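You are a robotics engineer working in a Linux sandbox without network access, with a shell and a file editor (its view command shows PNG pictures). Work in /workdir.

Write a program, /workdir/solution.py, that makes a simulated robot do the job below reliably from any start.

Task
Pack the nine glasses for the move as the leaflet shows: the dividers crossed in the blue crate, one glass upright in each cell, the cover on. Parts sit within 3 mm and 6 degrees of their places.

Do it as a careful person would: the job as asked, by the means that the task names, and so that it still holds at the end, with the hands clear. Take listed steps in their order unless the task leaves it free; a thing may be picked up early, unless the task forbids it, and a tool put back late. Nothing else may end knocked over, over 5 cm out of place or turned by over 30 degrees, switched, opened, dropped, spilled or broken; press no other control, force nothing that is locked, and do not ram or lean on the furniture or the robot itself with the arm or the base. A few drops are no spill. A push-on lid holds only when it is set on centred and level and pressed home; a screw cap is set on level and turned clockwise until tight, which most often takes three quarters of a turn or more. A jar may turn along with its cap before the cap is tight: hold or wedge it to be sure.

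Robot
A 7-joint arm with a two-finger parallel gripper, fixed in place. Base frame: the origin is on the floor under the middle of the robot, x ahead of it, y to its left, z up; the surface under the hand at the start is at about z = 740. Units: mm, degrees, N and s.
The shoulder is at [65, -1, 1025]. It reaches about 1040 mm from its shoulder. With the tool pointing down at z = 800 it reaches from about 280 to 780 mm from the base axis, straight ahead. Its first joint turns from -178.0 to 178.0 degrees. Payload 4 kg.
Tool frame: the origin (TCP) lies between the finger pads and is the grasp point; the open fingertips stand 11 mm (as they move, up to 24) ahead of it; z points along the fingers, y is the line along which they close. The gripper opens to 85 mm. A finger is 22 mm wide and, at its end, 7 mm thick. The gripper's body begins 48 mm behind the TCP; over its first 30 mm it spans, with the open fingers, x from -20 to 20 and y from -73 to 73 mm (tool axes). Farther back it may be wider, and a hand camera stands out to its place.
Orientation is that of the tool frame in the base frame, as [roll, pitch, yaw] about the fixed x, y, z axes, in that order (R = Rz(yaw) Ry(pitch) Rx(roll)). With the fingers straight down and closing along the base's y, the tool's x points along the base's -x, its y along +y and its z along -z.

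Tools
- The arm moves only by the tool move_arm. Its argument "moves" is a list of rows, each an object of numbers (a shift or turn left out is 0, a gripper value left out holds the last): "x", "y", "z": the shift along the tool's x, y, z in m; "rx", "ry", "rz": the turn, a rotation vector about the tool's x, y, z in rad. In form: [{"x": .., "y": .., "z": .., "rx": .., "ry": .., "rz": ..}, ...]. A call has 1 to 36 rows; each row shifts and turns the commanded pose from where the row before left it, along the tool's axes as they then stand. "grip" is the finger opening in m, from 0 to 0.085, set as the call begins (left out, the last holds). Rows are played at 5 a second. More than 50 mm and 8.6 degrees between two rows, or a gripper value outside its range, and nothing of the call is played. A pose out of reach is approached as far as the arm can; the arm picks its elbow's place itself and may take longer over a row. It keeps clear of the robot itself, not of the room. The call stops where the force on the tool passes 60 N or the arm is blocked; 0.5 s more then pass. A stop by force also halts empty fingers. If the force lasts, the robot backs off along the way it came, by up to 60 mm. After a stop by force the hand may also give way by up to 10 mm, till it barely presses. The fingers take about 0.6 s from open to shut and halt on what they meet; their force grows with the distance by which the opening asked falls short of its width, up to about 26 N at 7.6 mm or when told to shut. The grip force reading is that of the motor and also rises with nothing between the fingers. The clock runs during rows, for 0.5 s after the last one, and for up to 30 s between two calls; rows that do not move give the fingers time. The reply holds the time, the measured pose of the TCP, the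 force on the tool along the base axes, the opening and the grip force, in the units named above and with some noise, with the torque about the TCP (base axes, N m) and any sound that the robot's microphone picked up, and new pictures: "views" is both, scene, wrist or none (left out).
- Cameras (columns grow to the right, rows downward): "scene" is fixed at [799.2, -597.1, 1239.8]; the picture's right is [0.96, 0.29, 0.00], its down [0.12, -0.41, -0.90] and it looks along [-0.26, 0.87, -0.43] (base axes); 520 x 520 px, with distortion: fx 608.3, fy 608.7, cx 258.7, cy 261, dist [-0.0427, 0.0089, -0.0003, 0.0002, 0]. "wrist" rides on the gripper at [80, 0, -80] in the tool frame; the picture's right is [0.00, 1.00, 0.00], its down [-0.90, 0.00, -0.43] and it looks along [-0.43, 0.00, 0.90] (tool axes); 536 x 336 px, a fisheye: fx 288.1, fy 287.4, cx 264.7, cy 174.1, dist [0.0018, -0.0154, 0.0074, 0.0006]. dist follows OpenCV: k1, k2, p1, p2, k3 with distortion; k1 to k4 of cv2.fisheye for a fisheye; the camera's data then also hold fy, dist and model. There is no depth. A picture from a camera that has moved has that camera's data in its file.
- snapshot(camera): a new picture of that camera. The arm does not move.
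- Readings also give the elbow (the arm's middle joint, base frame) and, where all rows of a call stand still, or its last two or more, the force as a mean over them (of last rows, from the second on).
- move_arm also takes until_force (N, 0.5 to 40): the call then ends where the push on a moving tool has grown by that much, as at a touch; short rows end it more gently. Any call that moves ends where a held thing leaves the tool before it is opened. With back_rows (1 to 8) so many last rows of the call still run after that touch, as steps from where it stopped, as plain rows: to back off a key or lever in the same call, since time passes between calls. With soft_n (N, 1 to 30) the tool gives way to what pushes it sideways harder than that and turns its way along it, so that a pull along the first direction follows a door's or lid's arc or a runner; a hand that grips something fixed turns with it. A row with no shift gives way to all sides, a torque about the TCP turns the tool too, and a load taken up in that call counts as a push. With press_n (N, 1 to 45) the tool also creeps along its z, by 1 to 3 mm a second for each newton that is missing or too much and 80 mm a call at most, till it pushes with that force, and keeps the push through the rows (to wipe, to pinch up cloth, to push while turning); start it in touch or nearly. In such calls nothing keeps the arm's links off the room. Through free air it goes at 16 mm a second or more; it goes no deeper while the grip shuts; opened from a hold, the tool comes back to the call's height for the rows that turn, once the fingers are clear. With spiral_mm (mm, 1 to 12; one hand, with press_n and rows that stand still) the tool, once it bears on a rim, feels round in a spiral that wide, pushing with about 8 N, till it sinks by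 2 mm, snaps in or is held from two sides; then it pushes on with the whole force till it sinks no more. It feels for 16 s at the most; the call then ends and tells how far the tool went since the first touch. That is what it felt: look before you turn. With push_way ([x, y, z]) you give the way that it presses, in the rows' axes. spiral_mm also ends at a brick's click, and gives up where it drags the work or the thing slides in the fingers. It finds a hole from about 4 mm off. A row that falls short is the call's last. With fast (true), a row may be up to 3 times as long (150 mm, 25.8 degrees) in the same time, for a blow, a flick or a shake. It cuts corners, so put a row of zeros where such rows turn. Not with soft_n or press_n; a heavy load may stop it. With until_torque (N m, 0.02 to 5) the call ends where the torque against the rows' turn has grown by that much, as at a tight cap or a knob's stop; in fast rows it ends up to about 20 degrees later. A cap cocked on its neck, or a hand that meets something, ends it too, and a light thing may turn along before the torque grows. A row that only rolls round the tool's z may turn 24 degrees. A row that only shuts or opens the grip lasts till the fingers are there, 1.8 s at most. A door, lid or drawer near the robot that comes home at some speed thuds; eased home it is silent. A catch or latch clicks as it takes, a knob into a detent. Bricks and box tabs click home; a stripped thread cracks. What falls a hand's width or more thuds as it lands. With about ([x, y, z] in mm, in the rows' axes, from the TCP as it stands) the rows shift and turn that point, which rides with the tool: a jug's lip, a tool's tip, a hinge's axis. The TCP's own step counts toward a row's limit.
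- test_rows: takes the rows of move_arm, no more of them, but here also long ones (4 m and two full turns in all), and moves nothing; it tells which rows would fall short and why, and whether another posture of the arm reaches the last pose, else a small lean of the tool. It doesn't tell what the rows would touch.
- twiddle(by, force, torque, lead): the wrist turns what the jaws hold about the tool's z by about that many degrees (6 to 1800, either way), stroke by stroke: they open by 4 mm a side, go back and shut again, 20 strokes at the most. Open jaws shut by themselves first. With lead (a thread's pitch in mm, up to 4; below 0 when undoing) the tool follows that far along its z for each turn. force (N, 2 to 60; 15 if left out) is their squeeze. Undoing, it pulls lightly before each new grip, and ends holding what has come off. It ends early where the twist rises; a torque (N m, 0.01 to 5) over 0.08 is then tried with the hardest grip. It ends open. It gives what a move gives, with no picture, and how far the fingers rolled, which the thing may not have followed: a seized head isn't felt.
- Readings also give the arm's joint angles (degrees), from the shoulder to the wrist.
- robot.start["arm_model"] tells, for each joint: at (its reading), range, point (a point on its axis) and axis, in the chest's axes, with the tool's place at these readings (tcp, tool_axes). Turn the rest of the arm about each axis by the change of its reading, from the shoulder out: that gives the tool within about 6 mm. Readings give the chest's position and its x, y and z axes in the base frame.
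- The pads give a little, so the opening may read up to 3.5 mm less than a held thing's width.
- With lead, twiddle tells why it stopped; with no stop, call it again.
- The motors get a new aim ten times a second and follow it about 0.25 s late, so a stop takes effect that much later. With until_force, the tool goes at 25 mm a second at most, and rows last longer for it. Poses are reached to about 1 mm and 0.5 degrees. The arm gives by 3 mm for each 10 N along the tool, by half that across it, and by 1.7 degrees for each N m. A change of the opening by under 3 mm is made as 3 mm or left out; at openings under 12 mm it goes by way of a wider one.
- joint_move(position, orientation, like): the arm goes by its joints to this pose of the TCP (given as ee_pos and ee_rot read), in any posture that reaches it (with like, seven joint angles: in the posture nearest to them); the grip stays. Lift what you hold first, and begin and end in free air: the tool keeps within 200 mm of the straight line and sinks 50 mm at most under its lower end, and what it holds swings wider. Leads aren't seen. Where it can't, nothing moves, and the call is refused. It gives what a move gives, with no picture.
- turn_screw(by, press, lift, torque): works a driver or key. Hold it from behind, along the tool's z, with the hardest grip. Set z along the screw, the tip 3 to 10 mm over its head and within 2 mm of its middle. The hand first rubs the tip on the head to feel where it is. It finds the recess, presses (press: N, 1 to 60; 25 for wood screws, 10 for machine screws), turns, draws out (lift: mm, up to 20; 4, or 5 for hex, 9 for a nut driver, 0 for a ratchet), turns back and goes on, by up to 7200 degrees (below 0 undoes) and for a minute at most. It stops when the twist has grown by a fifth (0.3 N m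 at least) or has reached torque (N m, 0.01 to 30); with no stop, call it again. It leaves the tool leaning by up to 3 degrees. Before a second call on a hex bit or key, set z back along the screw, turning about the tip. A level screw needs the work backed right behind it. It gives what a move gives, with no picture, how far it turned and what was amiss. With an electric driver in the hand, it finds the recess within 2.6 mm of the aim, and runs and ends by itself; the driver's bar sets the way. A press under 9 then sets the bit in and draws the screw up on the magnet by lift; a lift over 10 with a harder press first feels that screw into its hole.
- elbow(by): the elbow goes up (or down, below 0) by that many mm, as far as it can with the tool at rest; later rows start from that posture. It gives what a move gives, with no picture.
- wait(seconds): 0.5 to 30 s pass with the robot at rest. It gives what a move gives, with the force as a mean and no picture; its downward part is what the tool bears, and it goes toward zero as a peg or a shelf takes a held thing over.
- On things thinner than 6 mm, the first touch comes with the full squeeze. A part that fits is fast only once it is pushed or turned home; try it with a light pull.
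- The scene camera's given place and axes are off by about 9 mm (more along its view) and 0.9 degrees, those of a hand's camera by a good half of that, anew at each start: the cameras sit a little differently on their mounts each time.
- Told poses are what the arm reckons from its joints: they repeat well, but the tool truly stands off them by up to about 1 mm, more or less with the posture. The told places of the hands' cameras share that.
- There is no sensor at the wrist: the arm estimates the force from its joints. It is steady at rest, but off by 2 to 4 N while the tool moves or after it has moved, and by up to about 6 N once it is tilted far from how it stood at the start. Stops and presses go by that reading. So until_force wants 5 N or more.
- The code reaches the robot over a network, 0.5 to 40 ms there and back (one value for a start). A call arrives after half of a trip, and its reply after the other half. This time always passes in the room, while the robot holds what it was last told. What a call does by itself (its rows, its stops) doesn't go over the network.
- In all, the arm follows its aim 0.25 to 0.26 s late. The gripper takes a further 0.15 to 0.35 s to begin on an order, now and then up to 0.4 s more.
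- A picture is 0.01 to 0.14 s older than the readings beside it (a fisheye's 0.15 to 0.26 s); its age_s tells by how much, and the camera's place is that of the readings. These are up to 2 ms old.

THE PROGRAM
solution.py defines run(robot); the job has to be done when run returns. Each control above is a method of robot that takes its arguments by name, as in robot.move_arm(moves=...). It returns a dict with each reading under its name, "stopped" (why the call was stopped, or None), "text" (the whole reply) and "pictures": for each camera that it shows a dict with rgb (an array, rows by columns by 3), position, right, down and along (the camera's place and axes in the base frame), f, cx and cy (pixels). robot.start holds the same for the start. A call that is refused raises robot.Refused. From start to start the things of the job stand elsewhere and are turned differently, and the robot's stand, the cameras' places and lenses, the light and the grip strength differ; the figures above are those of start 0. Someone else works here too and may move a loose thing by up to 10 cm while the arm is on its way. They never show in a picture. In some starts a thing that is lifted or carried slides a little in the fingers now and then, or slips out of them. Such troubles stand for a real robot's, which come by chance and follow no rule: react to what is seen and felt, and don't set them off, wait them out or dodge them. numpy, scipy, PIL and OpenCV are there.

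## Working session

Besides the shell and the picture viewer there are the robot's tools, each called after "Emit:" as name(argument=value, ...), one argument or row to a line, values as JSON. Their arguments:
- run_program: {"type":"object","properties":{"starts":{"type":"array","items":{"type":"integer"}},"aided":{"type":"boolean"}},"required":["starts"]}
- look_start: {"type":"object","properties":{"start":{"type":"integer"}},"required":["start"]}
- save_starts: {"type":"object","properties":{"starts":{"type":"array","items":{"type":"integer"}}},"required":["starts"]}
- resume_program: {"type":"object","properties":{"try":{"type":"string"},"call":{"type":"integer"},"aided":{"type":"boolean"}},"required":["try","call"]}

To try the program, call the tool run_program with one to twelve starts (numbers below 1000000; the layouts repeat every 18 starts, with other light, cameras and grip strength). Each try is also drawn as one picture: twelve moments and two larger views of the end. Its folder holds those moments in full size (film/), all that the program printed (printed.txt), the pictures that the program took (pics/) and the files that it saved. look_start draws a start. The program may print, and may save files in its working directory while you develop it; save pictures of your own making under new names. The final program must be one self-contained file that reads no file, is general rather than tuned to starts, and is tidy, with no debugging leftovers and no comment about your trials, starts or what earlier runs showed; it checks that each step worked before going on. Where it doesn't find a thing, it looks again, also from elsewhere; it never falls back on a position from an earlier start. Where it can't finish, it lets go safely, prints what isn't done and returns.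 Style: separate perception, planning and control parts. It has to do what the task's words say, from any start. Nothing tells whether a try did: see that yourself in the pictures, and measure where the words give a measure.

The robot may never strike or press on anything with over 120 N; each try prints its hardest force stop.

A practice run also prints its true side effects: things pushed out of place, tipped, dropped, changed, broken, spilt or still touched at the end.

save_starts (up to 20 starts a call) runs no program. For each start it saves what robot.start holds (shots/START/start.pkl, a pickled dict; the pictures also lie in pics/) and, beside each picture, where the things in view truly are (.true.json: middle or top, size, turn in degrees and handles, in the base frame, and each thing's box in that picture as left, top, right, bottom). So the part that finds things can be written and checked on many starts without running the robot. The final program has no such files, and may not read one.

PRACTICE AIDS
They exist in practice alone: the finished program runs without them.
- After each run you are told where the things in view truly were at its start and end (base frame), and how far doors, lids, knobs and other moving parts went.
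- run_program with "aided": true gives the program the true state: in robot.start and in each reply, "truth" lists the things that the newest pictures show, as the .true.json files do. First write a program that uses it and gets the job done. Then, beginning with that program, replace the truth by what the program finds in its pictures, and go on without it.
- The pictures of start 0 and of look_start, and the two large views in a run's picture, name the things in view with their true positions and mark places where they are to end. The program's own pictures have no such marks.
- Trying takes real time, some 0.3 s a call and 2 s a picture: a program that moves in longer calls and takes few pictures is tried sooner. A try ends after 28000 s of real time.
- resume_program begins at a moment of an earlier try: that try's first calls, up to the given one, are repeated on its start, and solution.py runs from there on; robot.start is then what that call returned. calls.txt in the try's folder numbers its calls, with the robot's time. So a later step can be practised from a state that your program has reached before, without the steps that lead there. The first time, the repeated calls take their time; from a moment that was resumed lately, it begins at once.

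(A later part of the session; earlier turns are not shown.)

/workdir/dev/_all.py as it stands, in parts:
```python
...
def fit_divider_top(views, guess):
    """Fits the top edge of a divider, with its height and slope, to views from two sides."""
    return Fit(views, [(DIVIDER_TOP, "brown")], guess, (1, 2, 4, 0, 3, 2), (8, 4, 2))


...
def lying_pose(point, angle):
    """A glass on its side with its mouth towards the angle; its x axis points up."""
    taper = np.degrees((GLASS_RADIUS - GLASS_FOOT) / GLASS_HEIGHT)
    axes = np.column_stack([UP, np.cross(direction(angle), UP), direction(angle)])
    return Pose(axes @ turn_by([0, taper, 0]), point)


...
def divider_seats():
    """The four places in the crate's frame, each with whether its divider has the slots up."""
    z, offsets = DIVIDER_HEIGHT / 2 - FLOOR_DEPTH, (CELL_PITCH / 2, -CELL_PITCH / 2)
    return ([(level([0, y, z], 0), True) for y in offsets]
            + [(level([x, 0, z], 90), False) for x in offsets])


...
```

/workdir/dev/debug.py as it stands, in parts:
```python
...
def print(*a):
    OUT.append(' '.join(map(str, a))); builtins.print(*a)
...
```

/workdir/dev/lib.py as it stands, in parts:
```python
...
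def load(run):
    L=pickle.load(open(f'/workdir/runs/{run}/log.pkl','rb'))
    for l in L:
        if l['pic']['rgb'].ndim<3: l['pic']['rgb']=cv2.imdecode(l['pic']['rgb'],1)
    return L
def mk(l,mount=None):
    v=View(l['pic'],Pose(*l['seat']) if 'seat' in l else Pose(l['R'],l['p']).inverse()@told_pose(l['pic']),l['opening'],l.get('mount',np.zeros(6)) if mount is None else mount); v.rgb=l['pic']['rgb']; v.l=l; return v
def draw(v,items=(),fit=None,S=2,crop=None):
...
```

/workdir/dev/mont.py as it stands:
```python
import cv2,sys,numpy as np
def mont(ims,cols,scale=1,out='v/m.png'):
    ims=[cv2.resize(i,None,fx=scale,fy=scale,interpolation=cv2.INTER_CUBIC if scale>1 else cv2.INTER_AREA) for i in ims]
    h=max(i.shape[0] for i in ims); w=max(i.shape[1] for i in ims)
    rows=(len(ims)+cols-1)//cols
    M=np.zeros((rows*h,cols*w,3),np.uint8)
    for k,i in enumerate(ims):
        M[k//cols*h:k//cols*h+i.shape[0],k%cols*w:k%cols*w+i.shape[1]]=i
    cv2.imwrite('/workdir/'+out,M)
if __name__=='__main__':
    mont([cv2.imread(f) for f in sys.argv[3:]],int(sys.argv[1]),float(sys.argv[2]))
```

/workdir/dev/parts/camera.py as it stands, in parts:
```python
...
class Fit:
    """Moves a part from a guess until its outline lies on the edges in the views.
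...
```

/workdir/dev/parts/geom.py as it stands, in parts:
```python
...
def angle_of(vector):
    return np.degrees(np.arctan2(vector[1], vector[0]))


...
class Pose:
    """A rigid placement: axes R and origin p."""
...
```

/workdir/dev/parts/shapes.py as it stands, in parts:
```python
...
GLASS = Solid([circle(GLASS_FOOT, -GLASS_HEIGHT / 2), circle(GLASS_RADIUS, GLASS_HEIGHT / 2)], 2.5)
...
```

```bash
cd /workdir; for k in 1 2 4 12 14 7; do echo == $k; grep -h "  top\|SLOW\|SHORT\|JOINTS\|^[a-z]" runs/008_start$k/out.txt | cut -c1-220; done
```

```text
== 1
    #0 call 1 locate_crate/search_crate JOINTS [0, 0, 0, 0, 0, 0, 0] model [  0.   85.1 136.3]
    #6 call 13 locate_crate/look/go JOINTS [38.7, 50.8, 36.3, 59.2, -27.9, 77.9, -42.8] model [ 0.  74.  58.9]
    call 20 SLOW 3.7 rows 7
    call 34 SLOW 11.1 rows 20
      top 0.89 [-0.6 -0.1 -2.3] 0.4
      top 0.69 [ 2.4  1.1 -3.3] 0.4
divider 2: the divider does not sit in its place
      top 0.75 [ 2.4 -0.4 -2.6] 0.3
divider 2: no such divider is in sight
      top 0.74 [ 2.4 -0.3 -2.6] 0.3
divider 2: no such divider is in sight
      top 0.74 [ 2.5 -0.  -2.2] 0.2
      top 0.92 [ 1.4  0.1 -2.5] 0.1
      top 0.92 [ 2.5  0.2 -2. ] 0.3
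    call 202 SLOW 1.8 rows 1
    call 290 SLOW 2.0 rows 1
    call 331 SLOW 1.8 rows 1
    #82 call 342 pack_glass/advance_glass/stand_up/close_in/go JOINTS [4.9, 68.3, -38.2, 66.0, -10.7, 69.3, 113.8] model [ 43.9  79.4 133.7]
    #83 call 347 pack_glass/advance_glass/stand_up/hold_glass JOINTS [8.6, 70.6, -37.0, 69.1, -12.1, 62.2, 114.9] model [ 47.   73.3 135.8]
    #91 call 386 put_cover/go JOINTS [3.8, 55.9, 20.6, 57.6, -26.6, 40.3, 15.1] model [ 0.8 37.9  0.4]
time 603.2 j7 129.1 pics 94
== 2
    #0 call 1 locate_crate/search_crate JOINTS [0, 0, 0, 0, 0, 0, 0] model [  0.   68.7 159.8]
    call 20 SLOW 4.0 rows 7
    call 34 SLOW 11.8 rows 20
      top 0.84 [-1.5  0.3 -2.2] 0.3
      top 0.70 [ 1.7 -0.1 -2.1] 0.6
      top 0.86 [-1.3  0.  -2.5] 0.1
      top 0.84 [-1.   0.5 -2.6] 0.2
    call 134 SLOW 1.9 rows 1
glass 2: the glass has moved
    call 169 SLOW 8.7 rows 13
    #60 call 240 pack_glass/advance_glass/insert_glass/hold_glass JOINTS [45.7, 38.3, -29.6, 103.4, 25.5, 44.9, -20.8] model [ 0.2 41.3  2.2]
    #64 call 263 pack_glass/advance_glass/insert_glass/hold_glass JOINTS [48.3, 32.9, -30.1, 114.8, 25.8, 38.8, -27.1] model [ 0.  35.4  2.3]
    call 278 SLOW 2.2 rows 2
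    #68 call 280 pack_glass/advance_glass/bring_over/close_in/go JOINTS [51.2, 62.1, -57.4, 66.3, 49.8, 75.8, 113.5] model [  0.3  63.  142.8]
    call 281 SLOW 2.1 rows 2
    call 284 SLOW 2.2 rows 2
    #70 call 286 pack_glass/advance_glass/bring_over/close_in/go JOINTS [51.1, 61.9, -57.4, 66.9, 50.2, 75.4, 112.6] model [  0.1  62.3 142.2]
    call 287 SLOW 2.1 rows 2
    call 290 SLOW 2.2 rows 2
    #72 call 292 pack_glass/advance_glass/bring_over/close_in/go JOINTS [50.8, 61.9, -57.8, 67.3, 50.6, 75.2, 112.7] model [  0.   62.  142.6]
glass 7: the glass does not come to stand
    call 310 SLOW 8.0 rows 11
    #81 call 311 pack_glass/advance_glass/bring_over/close_in/go JOINTS [57.1, 55.5, -38.8, 67.2, 33.5, 68.1, -56.6] model [ 0.3 62.5 35.6]
    call 312 SLOW 2.2 rows 2
    #82 call 314 pack_glass/advance_glass/bring_over/close_in/go JOINTS [48.5, 67.3, -69.6, 66.7, 61.0, 81.8, 108.0] model [  0.1  62.3 142.3]
    call 315 SLOW 2.1 rows 2
    #83 call 317 pack_glass/advance_glass/bring_over/close_in/go JOINTS [57.3, 55.1, -38.3, 67.5, 33.1, 67.9, -56.7] model [ 0.1 62.5 36. ]
    call 318 SLOW 2.2 rows 2
    #84 call 320 pack_glass/advance_glass/bring_over/close_in/go JOINTS [48.4, 67.8, -70.6, 66.8, 61.9, 82.3, 107.5] model [  0.2  62.3 142.1]
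    call 323 SLOW 1.8 rows 1
    #85 call 334 pack_glass/advance_glass/stand_up/close_in/go JOINTS [-14.5, 85.1, -81.6, 93.4, 39.3, 59.8, 73.0] model [ 48.3  66.8 145.9]
glass 7: the glass has moved
    #86 call 340 pack_glass/check_crate/look_down/look/go JOINTS [-37.4, 25.5, -68.0, 115.7, 27.5, 32.9, 1.3] model [24.2 32.3 50. ]
    #87 call 342 pack_glass/look_down/look/go JOINTS [-56.0, 45.7, -71.8, 84.0, 30.1, 59.8, 32.6] model [26.2 59.  75.9]
    #88 call 344 pack_glass/look_down/look/go JOINTS [-27.3, 47.6, -62.0, 71.5, 33.9, 58.9, 17.2] model [20.9 55.6 52.9]
    #89 call 346 pack_glass/look_down/look/go JOINTS [-68.1, 22.8, -93.3, 119.5, 19.9, 39.6, 11.5] model [24.2 41.2 55.5]
    #90 call 348 pack_glass/look_down/look/go JOINTS [10.9, 24.2, -52.9, 101.2, 36.3, 43.2, -34.4] model [ 2.5 36.7  5.6]
    #92 call 352 pack_glass/look_down/look/go JOINTS [46.3, 33.6, -50.8, 88.2, 51.2, 59.0, -66.3] model [18.5 46.  42.9]
    call 355 SLOW 10.2 rows 21
    #94 call 356 pack_glass/advance_glass/bring_over/close_in/go JOINTS [16.6, 55.2, -71.5, 99.4, 56.1, 69.5, 30.7] model [ 0.1 46.9 78.7]
    call 359 SLOW 1.8 rows 1
    #95 call 370 pack_glass/advance_glass/stand_up/close_in/go JOINTS [-14.7, 88.6, -86.3, 93.3, 44.9, 63.2, 68.8] model [ 48.   66.7 145.7]
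    #96 call 376 pack_glass/advance_glass/stand_up/hold_glass JOINTS [-10.7, 91.2, -82.2, 95.7, 48.3, 56.2, 67.0] model [ 53.4  61.2 149.8]
glass 7: the part slipped out of the fingers
    #97 call 384 pack_glass/check_crate/look_down/look/go JOINTS [-40.7, 30.0, -75.2, 116.1, 37.9, 35.2, -8.3] model [25.7 31.7 51.8]
    #98 call 386 pack_glass/look_down/look/go JOINTS [-57.2, 50.0, -79.2, 83.8, 38.1, 63.4, 26.6] model [25.9 59.1 75.5]
    #99 call 388 pack_glass/look_down/look/go JOINTS [-28.7, 51.2, -69.5, 71.1, 41.7, 62.3, 12.5] model [20.5 55.8 52.3]
    #100 call 390 pack_glass/look_down/look/go JOINTS [-66.1, 29.1, -97.5, 119.6, 31.6, 42.8, -0.2] model [24.4 41.1 56.1]
    #101 call 392 pack_glass/look_down/look/go JOINTS [8.2, 26.3, -58.2, 101.0, 40.8, 45.5, -38.4] model [ 3.1 37.   6.5]
    call 399 SLOW 10.2 rows 21
    #105 call 400 pack_glass/advance_glass/bring_over/close_in/go JOINTS [24.3, 45.4, -50.9, 95.4, 40.2, 59.2, 47.6] model [ 0.2 48.9 81.4]
    #106 call 414 pack_glass/advance_glass/stand_up/close_in/go JOINTS [-12.7, 76.4, -70.1, 93.5, 24.9, 53.9, 84.9] model [ 48.1  66.6 145.8]
    #107 call 419 pack_glass/advance_glass/stand_up/hold_glass JOINTS [-7.6, 79.5, -66.9, 95.1, 27.1, 47.1, 83.8] model [ 53.   61.5 149.1]
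    call 458 SLOW 1.9 rows 1
    #115 call 469 pack_glass/advance_glass/stand_up/close_in/go JOINTS [-11.2, 72.4, -64.0, 94.0, 16.4, 51.3, 92.4] model [ 48.7  66.4 146.6]
    call 472 SLOW 1.8 rows 1
    #116 call 474 pack_glass/advance_glass/stand_up/hold_glass JOINTS [-6.6, 75.3, -61.0, 97.0, 18.0, 42.4, 90.3] model [ 54.9  60.3 150.1]
    #123 call 521 pack_glass/advance_glass/stand_up/close_in/go JOINTS [-10.2, 70.3, -61.1, 93.8, 12.6, 51.1, 95.2] model [ 48.1  66.5 145.9]
    call 524 SLOW 1.8 rows 1
    #124 call 526 pack_glass/advance_glass/stand_up/hold_glass JOINTS [-5.0, 73.8, -58.5, 96.0, 14.1, 43.1, 93.9] model [ 53.9  60.7 149.4]
    call 544 SLOW 1.8 rows 1
the cover: the part does not go all the way down
time 990.8 j7 127.0 pics 140
== 4
    #0 call 1 locate_crate/search_crate JOINTS [0, 0, 0, 0, 0, 0, 0] model [  0.   76.  122.4]
    #6 call 13 locate_crate/look/go JOINTS [66.5, 37.5, 50.9, 95.4, -32.0, 62.4, -30.1] model [ 0.2 55.1 59. ]
    #7 call 15 locate_crate/look/go JOINTS [81.2, 60.0, 70.5, 75.7, -31.0, 85.4, -101.1] model [ 17.6  80.2 140.6]
    call 20 SLOW 4.1 rows 7
    call 34 SLOW 11.7 rows 20
      top 0.88 [-0.8 -0.2 -2.3] 0.3
      top 0.75 [ 2.3  0.  -1.4] 0.4
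      top 0.81 [ 2.3 -0.6 -1.9] 0.4
      top 0.88 [-1.2  0.7 -2.3] 0.3
    call 134 SLOW 1.8 rows 1
    call 157 SLOW 1.8 rows 1
    call 256 SLOW 1.8 rows 1
    call 296 SLOW 1.8 rows 1
    call 318 SLOW 1.9 rows 1
    #68 call 330 pack_glass/advance_glass/stand_up/close_in/go JOINTS [-1.2, 69.9, -62.4, 99.9, 14.4, 39.0, 86.0] model [ 57.5  59.4 145.8]
    call 333 SLOW 1.9 rows 1
    #69 call 335 pack_glass/advance_glass/stand_up/hold_glass JOINTS [5.2, 73.4, -59.0, 101.1, 15.9, 30.6, 84.3] model [ 65.5  54.4 150.4]
    call 378 SLOW 1.8 rows 1
time 595.1 j7 139.1 pics 80
== 12
    #0 call 1 locate_crate/search_crate JOINTS [0, 0, 0, 0, 0, 0, 0] model [  0.   76.  164.2]
    call 20 SLOW 3.7 rows 7
    call 34 SLOW 12.0 rows 20
      top 0.87 [ 2.5 -0.8 -3.4] 0.2
divider 1: the divider does not sit in its place
      top 0.87 [-0.5 -0.8 -2.9] 0.5
      top 0.74 [ 2.6  0.1 -3.1] 0.5
divider 2: the divider does not sit in its place
      top 0.73 [ 2.8 -0.5 -2.3] 0.4
divider 2: no such divider is in sight
      top 0.75 [ 2.2 -0.5 -1.8] 0.7
divider 3: the part slipped out of the fingers
      top 0.02 [-0.   3.8  4.2] 1.4
      top 0.93 [-0.6  0.1 -2.8] 0.4
      top 0.91 [ 1.9 -0.7 -2.7] 0.2
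    call 257 SLOW 1.8 rows 1
    call 276 SLOW 1.8 rows 1
    call 296 SLOW 1.8 rows 1
    call 316 SLOW 2.0 rows 1
    #85 call 350 pack_glass/advance_glass/stand_up/close_in/go JOINTS [-13.2, 70.5, -59.0, 88.8, 10.7, 58.0, 101.3] model [ 43.8  71.1 146.1]
    #86 call 358 pack_glass/advance_glass/stand_up/hold_glass JOINTS [-10.1, 73.2, -57.1, 94.5, 11.9, 47.4, 99.8] model [ 50.1  63.4 150.8]
    call 376 SLOW 1.8 rows 1
    #94 call 402 put_cover/align JOINTS [-28.5, 37.7, -43.1, 98.5, -13.9, 42.1, 83.5] model [ 45.6  53.5 109.6]
    #95 call 407 put_cover/align JOINTS [-27.8, 36.6, -42.3, 98.7, -13.7, 42.2, 82.0] model [ 44.3  53.  107.2]
time 627.2 j7 123.1 pics 97
== 14
    #0 call 1 locate_crate/search_crate JOINTS [0, 0, 0, 0, 0, 0, 0] model [  0.1  75.4 170. ]
    #3 call 7 locate_crate/look/go JOINTS [10.4, 51.2, -32.3, 59.7, 25.6, 75.3, 44.5] model [ 0.1 72.  59.3]
    call 20 SLOW 3.7 rows 7
    call 34 SLOW 12.3 rows 20
      top 0.86 [-0.6  0.8 -2.3] 0.4
      top 0.72 [ 2.3  0.4 -1.7] 0.4
      top 0.90 [ 1.8 -0.1 -1.5] 0.2
      top 0.87 [ 0.   1.1 -4.8] 0.3
divider 4: the divider does not sit in its place
      top 0.90 [-1.6  1.3 -2.1] 0.3
    call 142 SLOW 1.8 rows 1
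    call 161 SLOW 1.8 rows 1
    call 202 SLOW 1.8 rows 1
    call 222 SLOW 1.8 rows 1
    call 266 SLOW 1.9 rows 1
    call 289 SLOW 1.8 rows 1
    call 309 SLOW 1.9 rows 1
    #69 call 320 pack_glass/advance_glass/stand_up/close_in/go JOINTS [-0.1, 73.7, -54.1, 65.8, 6.1, 68.8, 102.4] model [ 43.6  79.2 132.9]
    #70 call 326 pack_glass/advance_glass/stand_up/hold_glass JOINTS [2.4, 76.4, -53.3, 70.4, 6.6, 60.6, 102.0] model [ 47.1  72.7 135.9]
    #78 call 373 put_cover/align JOINTS [56.7, 52.8, 44.1, 61.6, -3.8, 73.7, -86.9] model [ 30.3  78.3 107.6]
time 581.3 j7 127.2 pics 80
== 7
    #0 call 1 locate_crate/search_crate JOINTS [0, 0, 0, 0, 0, 0, 0] model [  0.   86.5 121.4]
    #6 call 13 locate_crate/look/go JOINTS [60.7, 41.4, 43.5, 82.2, -29.4, 67.9, -35.8] model [ 0.  62.3 59.1]
    #7 call 15 locate_crate/look/go JOINTS [74.0, 61.7, 63.2, 59.7, -28.1, 91.1, -106.9] model [ 18.1  88.2 136.6]
    call 20 SLOW 4.0 rows 7
    call 34 SLOW 10.7 rows 20
      top 0.80 [-0.4  0.9 -3. ] 0.3
      top 0.69 [-0.3  0.4 -1.5] 0.1
      top 0.70 [-0.8  0.8 -1.2] 0.6
      top 0.73 [-0.5  0.8 -1.3] 0.4
    call 214 SLOW 1.8 rows 1
    call 236 SLOW 1.9 rows 1
    call 279 SLOW 1.8 rows 1
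    #67 call 310 pack_glass/advance_glass/stand_up/close_in/go JOINTS [3.9, 70.1, -58.9, 89.7, 8.8, 44.4, 90.6] model [ 55.3  62.7 139.1]
    call 313 SLOW 1.8 rows 1
    #68 call 315 pack_glass/advance_glass/stand_up/hold_glass JOINTS [9.3, 73.9, -56.8, 89.7, 10.0, 38.4, 90.0] model [ 60.1  58.4 141.8]
time 569.8 j7 133.2 pics 79
```

```bash
cd /workdir; grep -v "look_down\|locate_crate" runs/008_start2/out.txt | cut -c1-200 | grep -A400 -m1 bring_over
```

```text
    #67 call 277 pack_glass/advance_glass/bring_over/close_in/go 
      fit 0.68 [the glass has moved] in crate [-468.1   56.9  -40.8] up [57.3 -0. ] - truth [ 1.1  2.2 -0.2] tilt 89
    call 278 SLOW 2.2 rows 2
    #68 call 280 pack_glass/advance_glass/bring_over/close_in/go JOINTS [51.2, 62.1, -57.4, 66.3, 49.8, 75.8, 113.5] model [  0.3  63.  142.8]
      fit 0.56 [the glass has moved] in crate [-468.2   55.6  -40.8] up [57.3  0. ] - truth [ 0.2  1.4 -0.2] tilt 89
    call 281 SLOW 2.1 rows 2
    #69 call 283 pack_glass/advance_glass/bring_over/close_in/go 
      fit 0.69 [the glass has moved] in crate [-468.2   56.6  -40.8] up [57.3 -0. ] - truth [ 0.9  2.1 -0.2] tilt 89
    call 284 SLOW 2.2 rows 2
    #70 call 286 pack_glass/advance_glass/bring_over/close_in/go JOINTS [51.1, 61.9, -57.4, 66.9, 50.2, 75.4, 112.6] model [  0.1  62.3 142.2]
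      fit 0.59 [the glass has moved] in crate [-468.4   55.9  -40.8] up [57.3  0. ] - truth [ 0.2  1.7 -0.2] tilt 89
    call 287 SLOW 2.1 rows 2
    #71 call 289 pack_glass/advance_glass/bring_over/close_in/go 
      fit 0.65 [the glass has moved] in crate [-468.    56.8  -40.8] up [57.3 -0. ] - truth [ 1.2  2.1 -0.2] tilt 89
    call 290 SLOW 2.2 rows 2
    #72 call 292 pack_glass/advance_glass/bring_over/close_in/go JOINTS [50.8, 61.9, -57.8, 67.3, 50.6, 75.2, 112.7] model [  0.   62.  142.6]
      fit 0.55 [the glass has moved] in crate [-468.1   55.6  -40.8] up [57.3  0. ] - truth [ 0.2  1.3 -0.2] tilt 89
glass 7: the glass does not come to stand
    crate [510.  205.9 804.6] -44.93 mount [ 0.   1.   3.4 -0.1  0.1  0. ] cover None dividers []
    glasses 3 [(-469, 109, 132), (-477, -70, 132), (-468, 56, -51)]
    call 310 SLOW 8.0 rows 11
    #81 call 311 pack_glass/advance_glass/bring_over/close_in/go JOINTS [57.1, 55.5, -38.8, 67.2, 33.5, 68.1, -56.6] model [ 0.3 62.5 35.6]
      fit 0.65 [the glass has moved] in crate [-468.5   56.   -40.8] up [57.3 -0. ] - truth [ 0.9  2.4 -0.2] tilt 89
    call 312 SLOW 2.2 rows 2
    #82 call 314 pack_glass/advance_glass/bring_over/close_in/go JOINTS [48.5, 67.3, -69.6, 66.7, 61.0, 81.8, 108.0] model [  0.1  62.3 142.3]
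      fit 0.57 [the glass has moved] in crate [-468.6   54.9  -40.8] up [57.3  0. ] - truth [ 0.1  1.7 -0.2] tilt 89
    call 315 SLOW 2.1 rows 2
    #83 call 317 pack_glass/advance_glass/bring_over/close_in/go JOINTS [57.3, 55.1, -38.3, 67.5, 33.1, 67.9, -56.7] model [ 0.1 62.5 36. ]
      fit 0.67 [the glass has moved] in crate [-468.3   55.9  -40.8] up [57.3 -0. ] - truth [ 1.   2.2 -0.2] tilt 89
    call 318 SLOW 2.2 rows 2
    #84 call 320 pack_glass/advance_glass/bring_over/close_in/go JOINTS [48.4, 67.8, -70.6, 66.8, 61.9, 82.3, 107.5] model [  0.2  62.3 142.1]
      fit 0.56 [the glass has moved] in crate [-468.6   54.8  -40.8] up [57.3  0. ] - truth [ 0.   1.7 -0.2] tilt 89
    call 322 t=523.3 pack_glass/advance_glass/bring_over/take p=[217.2, 575.3, 773.6] F=[0.8, -2.9, 0.0] op=85.0 stop=None 
    call 323 SLOW 1.8 rows 1
    call 327 t=535.8 pack_glass/advance_glass/bring_over/lower p=[327.0, 389.1, 792.3] F=[0.7, -3.2, -0.5] op=77.7 stop=stopped in row 6: the force on the tool changed by as much a 
    #85 call 334 pack_glass/advance_glass/stand_up/close_in/go JOINTS [-14.5, 85.1, -81.6, 93.4, 39.3, 59.8, 73.0] model [ 48.3  66.8 145.9]
      fit 0.15 [the glass has moved] in crate [-259.6   -0.8  -40.8] up [57.3  0.2] - truth [ 10.7  13.6 -12.2] tilt 89
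glass 7: the glass has moved
    crate [510.1 206.2 804.6] -44.89 mount [ 0.   1.   3.4 -0.1  0.1  0. ] cover None dividers []
    glasses 3 [(-256, -17, -45), (-469, 108, 132), (-476, -70, 132)]
    call 355 SLOW 10.2 rows 21
    #94 call 356 pack_glass/advance_glass/bring_over/close_in/go JOINTS [16.6, 55.2, -71.5, 99.4, 56.1, 69.5, 30.7] model [ 0.1 46.9 78.7]
      fit 0.87 [the glass has moved] in crate [-257.5  -17.4  -28.8] up [57.3  0. ] - truth [ 0.3  0.6 -0.2] tilt 89
    call 358 t=590.2 pack_glass/advance_glass/bring_over/take p=[315.6, 375.9, 785.8] F=[0.8, -0.9, 0.5] op=62.3 stop=None 
    call 359 SLOW 1.8 rows 1
    call 363 t=598.1 pack_glass/advance_glass/bring_over/lower p=[325.3, 389.0, 785.6] F=[0.4, -2.3, 0.7] op=47.9 stop=stopped in row 7: the force on the tool changed by as much a 
    #95 call 370 pack_glass/advance_glass/stand_up/close_in/go JOINTS [-14.7, 88.6, -86.3, 93.3, 44.9, 63.2, 68.8] model [ 48.   66.7 145.7]
      fit 0.87 [the glass has moved] in crate [-258.7   -0.6  -28.8] up [57.3  0. ] - truth [ 1.4 -0.7 -0.2] tilt 89
    call 373 t=612.2 pack_glass/advance_glass/stand_up/take p=[332.0, 383.1, 780.1] F=[0.7, -2.4, 0.3] op=66.1 stop=None 
    #96 call 376 pack_glass/advance_glass/stand_up/hold_glass JOINTS [-10.7, 91.2, -82.2, 95.7, 48.3, 56.2, 67.0] model [ 53.4  61.2 149.8]
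      fit 0.84 [the glass is not betwe] in crate [-257.8    0.2  -28.8] up [57.3  0. ] - truth [ 2.7 -0.7 -0.1] tilt 89
    call 377 t=615.9 pack_glass/advance_glass/stand_up/carry p=[332.9, 382.7, 825.2] F=[-0.3, -1.4, -1.0] op=31.1 stop=stopped in row 2: the held thing left the tool; the commande 
glass 7: the part slipped out of the fingers
    crate [510.  206.2 804.6] -44.95 mount [ 0.   1.   3.4 -0.1  0.1  0. ] cover None dividers []
    glasses 3 [(-469, 108, 132), (-253, 4, -43), (-476, -71, 132)]
    call 399 SLOW 10.2 rows 21
    #105 call 400 pack_glass/advance_glass/bring_over/close_in/go JOINTS [24.3, 45.4, -50.9, 95.4, 40.2, 59.2, 47.6] model [ 0.2 48.9 81.4]
      fit 0.89 [the glass has moved] in crate [-253.9    4.3  -28.8] up [57.3 -0. ] - truth [ 0.3  0.6 -0.2] tilt 89
    call 402 t=661.8 pack_glass/advance_glass/bring_over/take p=[333.6, 388.7, 785.3] F=[0.8, -1.7, -0.9] op=61.9 stop=None 
    call 407 t=669.5 pack_glass/advance_glass/bring_over/lower p=[326.8, 389.6, 785.3] F=[-0.2, -1.2, -1.1] op=47.9 stop=stopped in row 7: the force on the tool changed by as much a 
    #106 call 414 pack_glass/advance_glass/stand_up/close_in/go JOINTS [-12.7, 76.4, -70.1, 93.5, 24.9, 53.9, 84.9] model [ 48.1  66.6 145.8]
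      fit 0.86 [the glass has moved] in crate [-258.3    1.9  -28.8] up [57.3  0. ] - truth [ 1.5  0.  -0.2] tilt 89
    call 416 t=682.1 pack_glass/advance_glass/stand_up/take p=[333.6, 384.6, 780.4] F=[0.0, -2.0, -0.7] op=66.1 stop=None 
    #107 call 419 pack_glass/advance_glass/stand_up/hold_glass JOINTS [-7.6, 79.5, -66.9, 95.1, 27.1, 47.1, 83.8] model [ 53.   61.5 149.1]
      fit 0.85 [the glass is not betwe] in crate [-258.2    2.5  -28.8] up [57.3  0. ] - truth [ 2.  -0.7 -0.2] tilt 89
    #108 call 422 pack_glass/advance_glass/stand_up/align 
      fit 0.83 [the part does not sit ] in crate [-260.6    0.6    0. ] up [ 2.4 -0. ] - truth [-0.   0.7 -0.4] tilt 0
    #109 call 425 pack_glass/advance_glass/stand_up/align 
      fit 0.85 [the part does not sit ] in crate [-260.1   -0.2    1.6] up [-0.9 -0.3] - truth [-0.3  0.8  0.2] tilt 2
    call 427 t=694.8 pack_glass/advance_glass/stand_up/lower p=[323.1, 392.0, 801.3] F=[0.2, -2.4, 0.4] op=47.9 stop=stopped in row 6: the force on the tool changed by as much a 
    #110 call 434 pack_glass/advance_glass/insert_glass/close_in/go 
      fit 0.90 [the glass has moved] in crate [-258.6    0.8  -13.6] up [0. 0.] - truth [ 1.5  1.5 -0. ] tilt 0
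    call 437 t=711.2 pack_glass/advance_glass/insert_glass/take p=[327.7, 389.0, 827.3] F=[1.1, -2.5, -0.6] op=66.5 stop=None 
    #111 call 440 pack_glass/advance_glass/insert_glass/hold_glass 
      fit 0.54 [the glass is not betwe] in crate [-258.4    1.2  -13.6] up [0. 0.] - truth [ 2.   1.6 -0. ] tilt 0
    #112 call 443 pack_glass/advance_glass/insert_glass/align 
      fit 0.55 [the part does not sit ] in crate [-59.7 -58.1  82.7] up [-0.2  0.1] - truth [ 2.2  0.1 -0.7] tilt 0
    call 448 t=727.7 pack_glass/advance_glass/insert_glass/lower p=[425.2, 205.3, 832.5] F=[0.2, -2.1, -0.3] op=49.3 stop=stopped in row 21: the force on the tool changed by as much  
    #113 call 453 pack_glass/advance_glass/insert_glass 
      fit 0.94 [the glass does not sta] in crate [-59.2 -59.2  -8.6] up [0. 0.] - truth [ 1.7  0.8 -0. ] tilt 0
    #114 call 455 pack_glass/advance_glass/bring_over/close_in/go 
      fit 0.83 [the glass has moved] in crate [-468.   108.3  -40.8] up [57.3  0. ] - truth [ 0.6  0.2 -0.2] tilt 90
    call 457 t=741.7 pack_glass/advance_glass/bring_over/take p=[255.0, 612.8, 772.9] F=[0.5, -1.7, -1.6] op=62.6 stop=None 
    call 458 SLOW 1.9 rows 1
    call 462 t=755.0 pack_glass/advance_glass/bring_over/lower p=[324.6, 389.4, 785.9] F=[-0.3, -2.0, 1.2] op=47.2 stop=stopped in row 7: the force on the tool changed by as much a 
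    #115 call 469 pack_glass/advance_glass/stand_up/close_in/go JOINTS [-11.2, 72.4, -64.0, 94.0, 16.4, 51.3, 92.4] model [ 48.7  66.4 146.6]
      fit 0.88 [the glass has moved] in crate [-259.     2.   -28.8] up [57.3 -0. ] - truth [ 1.5  0.3 -0.2] tilt 89
    call 471 t=767.7 pack_glass/advance_glass/stand_up/take p=[333.5, 384.9, 780.1] F=[0.7, -1.5, -0.6] op=66.5 stop=None 
    call 472 SLOW 1.8 rows 1
    #116 call 474 pack_glass/advance_glass/stand_up/hold_glass JOINTS [-6.6, 75.3, -61.0, 97.0, 18.0, 42.4, 90.3] model [ 54.9  60.3 150.1]
      fit 0.73 [the glass is not betwe] in crate [-258.4    2.5  -28.8] up [57.3 -0. ] - truth [ 2.3 -0.7 -0.2] tilt 89
    #117 call 477 pack_glass/advance_glass/stand_up/align 
      fit 0.88 [the part does not sit ] in crate [-260.7   -0.3   -0.3] up [ 0.9 -0.1] - truth [-0.4  0.9  0.4] tilt 1
    call 482 t=781.6 pack_glass/advance_glass/stand_up/lower p=[322.7, 390.9, 800.6] F=[0.8, -1.8, 0.3] op=47.9 stop=stopped in row 6: the force on the tool changed by as much a 
    #118 call 489 pack_glass/advance_glass/insert_glass/close_in/go 
      fit 0.90 [the glass has moved] in crate [-259.5    1.6  -13.6] up [0. 0.] - truth [ 0.9  1.4 -0. ] tilt 0
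    call 491 t=796.7 pack_glass/advance_glass/insert_glass/take p=[326.4, 390.3, 827.8] F=[0.8, -1.2, -1.3] op=66.1 stop=None 
    #119 call 494 pack_glass/advance_glass/insert_glass/hold_glass 
      fit 0.51 [the glass is not betwe] in crate [-259.4    2.3  -13.6] up [0. 0.] - truth [ 1.5  1.8 -0. ] tilt 0
    #120 call 497 pack_glass/advance_glass/insert_glass/align 
      fit 0.65 [the part does not sit ] in crate [ -0.6 -58.3  82.1] up [0. 0.] - truth [ 1.9  0.  -0.3] tilt 0
    call 499 t=809.7 pack_glass/advance_glass/insert_glass/lower p=[466.7, 163.6, 832.7] F=[0.7, -1.7, -0.3] op=49.3 stop=stopped in row 21: the force on the tool changed by as much  
    #121 call 504 pack_glass/advance_glass/insert_glass 
      fit 0.85 [the glass does not sta] in crate [ -0.5 -59.4  -8.6] up [0. 0.] - truth [ 1.2  0.  -0. ] tilt 0
    #122 call 506 pack_glass/advance_glass/bring_over/close_in/go 
      fit 0.87 [the glass has moved] in crate [-475.8  -69.7  -40.8] up [57.3 -0. ] - truth [ 1.   1.  -0.2] tilt 89
    call 509 t=825.2 pack_glass/advance_glass/bring_over/take p=[122.5, 492.5, 773.3] F=[0.1, -1.5, -1.3] op=62.3 stop=None 
    call 514 t=838.3 pack_glass/advance_glass/bring_over/lower p=[324.9, 389.2, 785.1] F=[0.3, -2.9, -0.6] op=48.3 stop=stopped in row 7: the force on the tool changed by as much a 
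    #123 call 521 pack_glass/advance_glass/stand_up/close_in/go JOINTS [-10.2, 70.3, -61.1, 93.8, 12.6, 51.1, 95.2] model [ 48.1  66.5 145.9]
      fit 0.87 [the glass has moved] in crate [-259.7    3.5  -28.8] up [57.3  0. ] - truth [ 1.9 -0.6 -0.2] tilt 89
    call 523 t=851.3 pack_glass/advance_glass/stand_up/take p=[333.4, 386.1, 779.6] F=[0.3, -1.3, -0.2] op=66.5 stop=None 
    call 524 SLOW 1.8 rows 1
    #124 call 526 pack_glass/advance_glass/stand_up/hold_glass JOINTS [-5.0, 73.8, -58.5, 96.0, 14.1, 43.1, 93.9] model [ 53.9  60.7 149.4]
      fit 0.88 [the glass is not betwe] in crate [-259.     4.3  -28.8] up [57.3  0. ] - truth [ 1.9 -0.5 -0.2] tilt 89
    #125 call 529 pack_glass/advance_glass/stand_up/align 
      fit 0.83 [the part does not sit ] in crate [-262.4    0.5    0.7] up [ 0.2 -0.1] - truth [-1.2  2.2  0.3] tilt 1
    call 534 t=865.3 pack_glass/advance_glass/stand_up/lower p=[323.5, 389.8, 800.8] F=[1.0, -0.6, 0.0] op=47.2 stop=stopped in row 6: the force on the tool changed by as much a 
    #126 call 541 pack_glass/advance_glass/insert_glass/close_in/go 
      fit 0.89 [the glass has moved] in crate [-259.     0.8  -13.6] up [0. 0.] - truth [ 1.4  2.  -0. ] tilt 0
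    call 543 t=880.6 pack_glass/advance_glass/insert_glass/take p=[326.0, 388.3, 827.7] F=[1.7, -0.2, -1.5] op=66.5 stop=None 
    call 544 SLOW 1.8 rows 1
    #127 call 546 pack_glass/advance_glass/insert_glass/hold_glass 
      fit 0.52 [the glass is not betwe] in crate [-258.8    1.2  -13.6] up [0. 0.] - truth [ 1.8  1.2 -0. ] tilt 0
    #128 call 549 pack_glass/advance_glass/insert_glass/align 
      fit 0.63 [the part does not sit ] in crate [ 59.  -58.5  82.4] up [0. 0.] - truth [ 2.3  0.5 -1. ] tilt 0
    call 553 t=896.2 pack_glass/advance_glass/insert_glass/lower p=[509.2, 121.4, 833.1] F=[0.3, -0.9, 0.5] op=48.6 stop=stopped in row 21: the force on the tool changed by as much  
    #129 call 558 pack_glass/advance_glass/insert_glass 
      fit 0.88 [the glass does not sta] in crate [ 59.1 -59.6  -8.6] up [0. 0.] - truth [ 1.3  0.5 -0. ] tilt 0
    #132 call 564 put_cover/go 
      fit 0.96 [the cover has moved] in crate [376.  -80.2   3.7] up [-0.   0.1] - truth [ 1.3  0.3 14.3] tilt 0
    call 566 t=915.5 put_cover/take p=[718.5, -116.6, 836.0] F=[1.4, -1.1, -1.4] op=61.9 stop=None 
    #133 call 571 put_cover/align 
      fit 1.00 [the part does not sit ] in crate [ 0.3  0.5 99.3] up [-0.   0.1] - truth [ 1.1  0.6 13.9] tilt 0
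    call 576 t=930.8 put_cover/lower p=[509.0, 205.8, 875.4] F=[1.3, -1.0, -3.0] op=37.4 stop=stopped in row 15: the force on the tool changed by as much  
    call 579 t=934.3 put_cover/lower p=[508.9, 205.1, 875.6] F=[1.2, -0.3, -3.8] op=37.4 stop=stopped in row 4: the force on the tool changed by as much a 
the cover: the part does not go all the way down
    call 584 t=944.9 let_go p=[719.4, -117.6, 841.2] F=[0.3, -2.3, -3.5] op=37.4 stop=stopped in row 15: the force on the tool changed by as much  
    #137 call 596 put_cover/go 
      fit 0.96 [the cover has moved] in crate [376.6 -80.6   3.6] up [-0.1  0.1] - truth [ 0.5  0.6 14.3] tilt 0
    call 598 t=967.2 put_cover/take p=[719.8, -117.2, 836.1] F=[0.6, -2.7, -0.7] op=62.3 stop=None 
    #138 call 603 put_cover/align 
      fit 1.00 [the part does not sit ] in crate [ -0.1   0.1 100.1] up [-0.3  0.2] - truth [ 1.6  0.6 14.7] tilt 0
    call 608 t=982.8 put_cover/lower p=[510.4, 205.0, 870.9] F=[0.1, -1.4, -3.6] op=37.1 stop=stopped in row 15: the force on the tool changed by as much  
The crate is packed.
time 990.8 j7 127.0 pics 140
```

View /workdir/runs/008_start2/film.png

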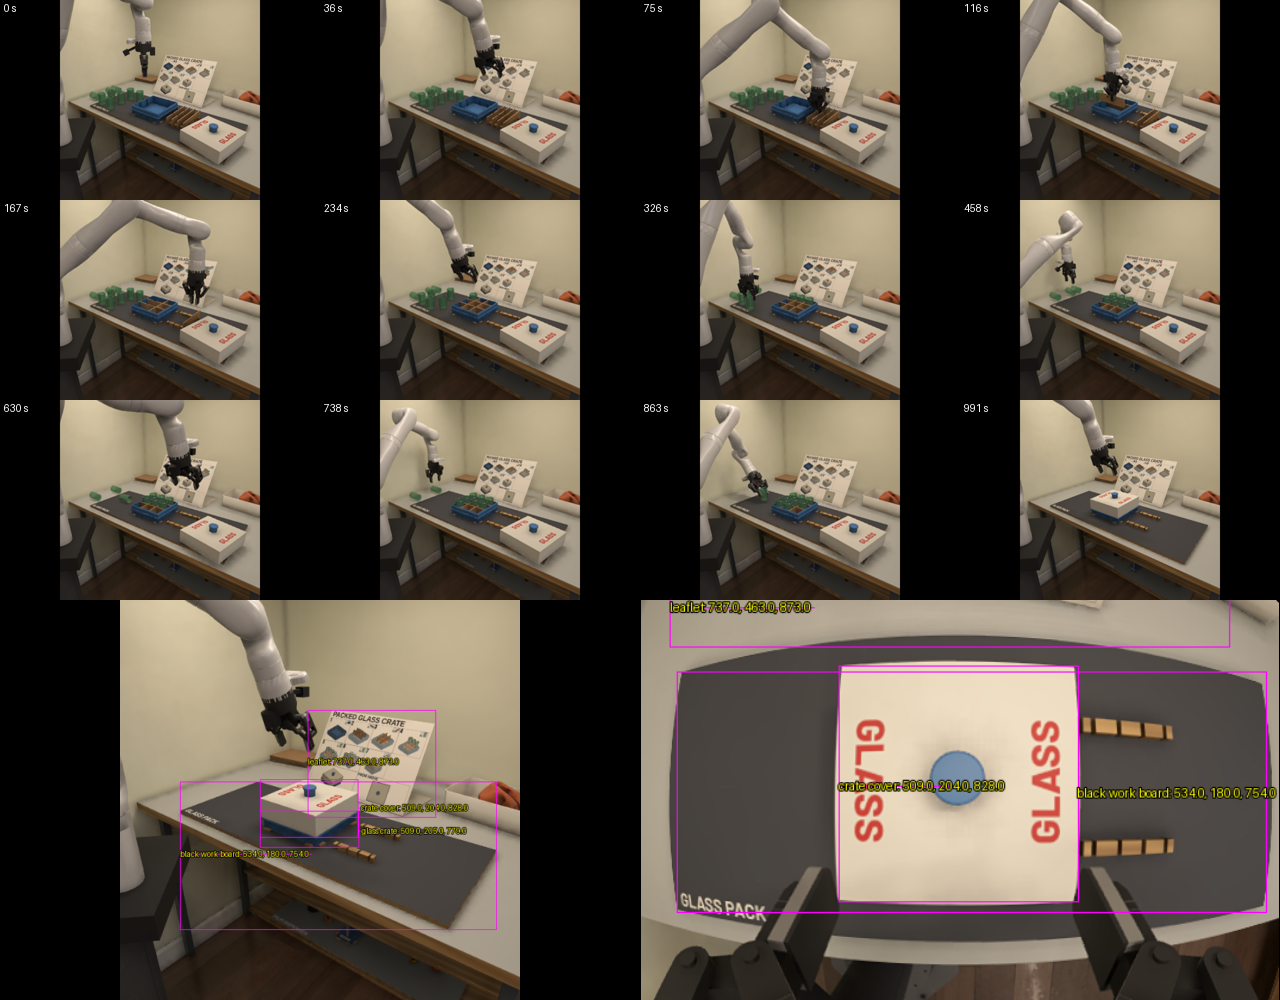

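```bash
cd /workdir; for k in 1 12 14 7; do echo == $k; grep -A20 -m1 put_cover runs/008_start$k/out.txt | cut -c1-200; done; cd dev; cat > t_x.py <<'E'
from lib import *
ims=[]
L=load('008_start1')
ks=[k for k,l in enumerate(L) if 'divider_seated' in l['tag']]
print(ks)
for k,i in ((ks[2],1),(ks[-2],3)):
    vs=[mk(L[k]),mk(L[k+1])]; C=Pose(*L[k]['crate']); f=fit_divider_top(vs,C@divider_seats()[i][0])
    for v in vs: ims.append(draw(v,[],f.edges,S=3,crop=(130,10,440,300)))
mont(ims,2,0.8)
for k in (1,12,14,7,4,2):
    L=load(f'008_start{k}'); print(k,[(t['name'],t['centre']) for t in L[-1]['truth'] if 'crate' in t['name']], L[-1]['crate'][1])
E
python t_x.py
```

```text
== 1
    #90 call 384 put_cover/check_crate/look_down/look/go 
    #91 call 386 put_cover/go JOINTS [3.8, 55.9, 20.6, 57.6, -26.6, 40.3, 15.1] model [ 0.8 37.9  0.4]
      fit 0.93 [the cover has moved] in crate [395.2 -36.4   3.6] up [0.1 0.2] - truth [-0.3 -0.1 14.4] tilt 0
    call 388 t=580.8 put_cover/take p=[870.1, -63.1, 837.7] F=[-1.7, 1.2, 0.2] op=62.3 stop=None 
    #92 call 393 put_cover/align 
      fit 1.00 [the part does not sit ] in crate [ 0.6  1.2 99.7] up [-0.  -0.3] - truth [-0.1  0.3 14.5] tilt 0
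    call 398 t=596.4 put_cover/lower p=[615.2, 242.2, 871.8] F=[0.4, 0.1, -4.2] op=37.7 stop=stopped in row 15: the force on the tool changed by as much  
    #93 call 404 put_cover/cover_seated/look_down/look/go 
The crate is packed.
time 603.2 j7 129.1 pics 94
== 12
    #92 call 393 put_cover/check_crate/look_down/look/go 
    #93 call 395 put_cover/go 
      fit 0.91 [the cover has moved] in crate [428.2  35.8   3.7] up [-0.1  0.2] - truth [-0.1  0.6 14.4] tilt 0
    call 397 t=598.7 put_cover/take p=[872.4, -107.9, 838.5] F=[-1.1, 0.5, -1.6] op=62.4 stop=None 
    #94 call 402 put_cover/align JOINTS [-28.5, 37.7, -43.1, 98.5, -13.9, 42.1, 83.5] model [ 45.6  53.5 109.6]
      fit 1.00 [the part does not sit ] in crate [ 0.3  2.  97.1] up [ 0.3 -1.1] - truth [-0.5  0.2 13.8] tilt 1
    #95 call 407 put_cover/align JOINTS [-27.8, 36.6, -42.3, 98.7, -13.7, 42.2, 82.0] model [ 44.3  53.  107.2]
      fit 1.00 [the part does not sit ] in crate [-0.2 -0.2 99.7] up [-0.1 -0.3] - truth [-0.4  0.1 14.5] tilt 0
    call 412 t=619.4 put_cover/lower p=[545.7, 168.9, 875.6] F=[-0.3, 1.4, -1.4] op=37.7 stop=stopped in row 15: the force on the tool changed by as much  
    #96 call 418 put_cover/cover_seated/look_down/look/go 
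The crate is packed.
time 627.2 j7 123.1 pics 97
== 14
    #76 call 361 put_cover/check_crate/look_down/look/go 
    #77 call 363 put_cover/go 
      fit 0.96 [the cover has moved] in crate [390.1 -43.2   5. ] up [-0.   0.1] - truth [ 0.5  0.2 16.1] tilt 0
    call 368 t=555.2 put_cover/take p=[861.8, -65.0, 840.3] F=[-2.1, 0.0, -0.1] op=62.3 stop=None 
    #78 call 373 put_cover/align JOINTS [56.7, 52.8, 44.1, 61.6, -3.8, 73.7, -86.9] model [ 30.3  78.3 107.6]
      fit 0.99 [the part does not sit ] in crate [-0.9  0.3 99.7] up [0.3 0.1] - truth [-0.7  0.1 14.7] tilt 0
    call 378 t=571.0 put_cover/lower p=[616.7, 241.4, 873.3] F=[-2.7, 1.1, -2.2] op=37.7 stop=stopped in row 15: the force on the tool changed by as much  
    #79 call 384 put_cover/cover_seated/look_down/look/go 
The crate is packed.
time 581.3 j7 127.2 pics 80
== 7
    #74 call 351 put_cover/check_crate/look_down/look/go 
    #75 call 353 put_cover/go 
      fit 0.96 [the cover has moved] in crate [407.6 -23.6   3.7] up [0.1 0.1] - truth [ 1.  -0.5 14.2] tilt 0
    call 357 t=542.5 put_cover/take p=[745.9, 6.6, 837.2] F=[-1.6, 1.2, -1.3] op=62.4 stop=None 
    #76 call 362 put_cover/align 
      fit 1.00 [the part does not sit ] in crate [ 1.4 -2.  97.1] up [-0.5  0.2] - truth [ 1.  -0.9 14.6] tilt 0
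    #77 call 367 put_cover/align 
      fit 1.00 [the part does not sit ] in crate [ 0.2 -0.1 99.4] up [ 0.2 -0.3] - truth [ 0.6 -0.7 13.9] tilt 1
    call 371 t=561.9 put_cover/lower p=[474.8, 313.5, 874.5] F=[-3.4, 0.3, -2.3] op=37.7 stop=stopped in row 15: the force on the tool changed by as much  
    #78 call 377 put_cover/cover_seated/look_down/look/go 
The crate is packed.
time 569.8 j7 133.2 pics 79
[19, 20, 23, 24, 26, 27, 32, 33, 38, 39, 42, 43, 46, 47]
1 [('crate cover', [614.0, 242.0, 828.0]), ('glass crate', [616.0, 241.0, 779.0])] [615.65 241.81 804.75]
12 [('crate cover', [545.0, 169.0, 828.0]), ('glass crate', [545.0, 169.0, 779.0])] [544.88 170.03 804.72]
14 [('crate cover', [617.0, 241.0, 828.0]), ('glass crate', [615.0, 241.0, 779.0])] [615.75 241.22 805.03]
7 [('crate cover', [474.0, 312.0, 828.0]), ('glass crate', [474.0, 312.0, 779.0])] [474.5  311.48 804.5 ]
4 [('crate cover', [439.0, 276.0, 828.0]), ('glass crate', [438.0, 276.0, 779.0])] [438.76 276.79 804.5 ]
2 [('crate cover', [509.0, 204.0, 828.0]), ('glass crate', [509.0, 205.0, 779.0])] [509.55 205.45 804.61]
```

View /workdir/v/m.png

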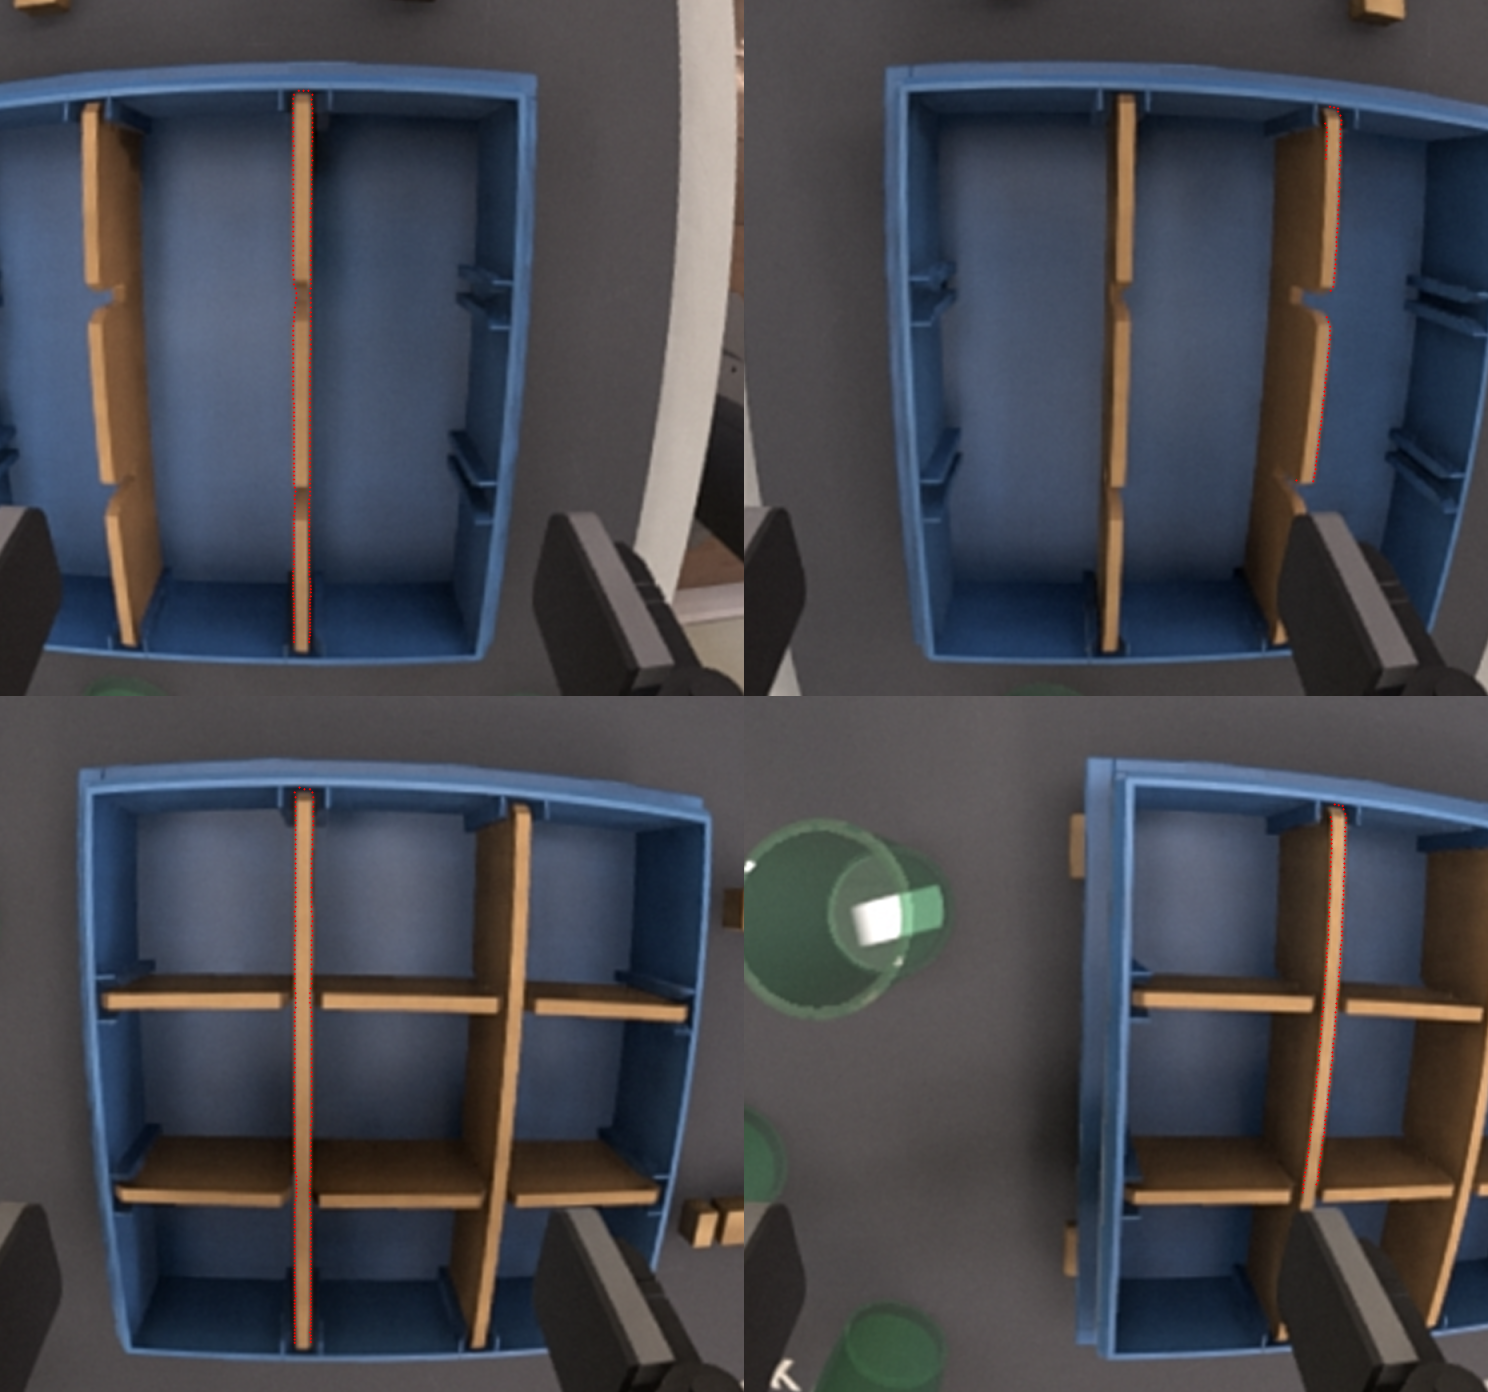

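```bash
cd /workdir/dev; cat > t_x.py <<'E'
from lib import *
ims=[]
L=load('008_start2')
for k in (67,68,85):
    v=mk(L[k]); t=min([t for t in L[k]['truth'] if 'juice' in t['name']],key=lambda t:np.linalg.norm(t['centre']-v.tool.p))
    for a in (127,-53):
        f=Fit([v],[(GLASS,'green')],lying_pose(np.array(t['centre'])+[1,1,0],a+(8 if k==85 else 0)),(0,6,6,6,0,0),(12,5,2)); print(k,a,f.match,f.pose.p-t['centre'],angle_of(f.pose.R[:,2]))
        ims.append(draw(v,[(GLASS,f.pose)],f.edges,S=3,crop=(130,60,400,290)))
mont(ims,2,0.8)
E
python t_x.py
```

```text
67 127 0.6564559892788058 [1.18 2.35 0.02] 127.27960927757569
67 -53 0.6321714933761831 [ 1.49  2.1  -0.01] -48.728503371767815
68 127 0.5132875194077193 [-0.07  1.79  0.03] 126.75746944646062
68 -53 0.5478795095705047 [ 0.2   1.28 -0.01] -51.29835376364803
85 127 0.5386208587596112 [ 2.04 -0.96 -0.04] 136.9235389746652
85 -53 0.8881142470905876 [ 1.4  -0.3   0.02] -45.32625153617381
```

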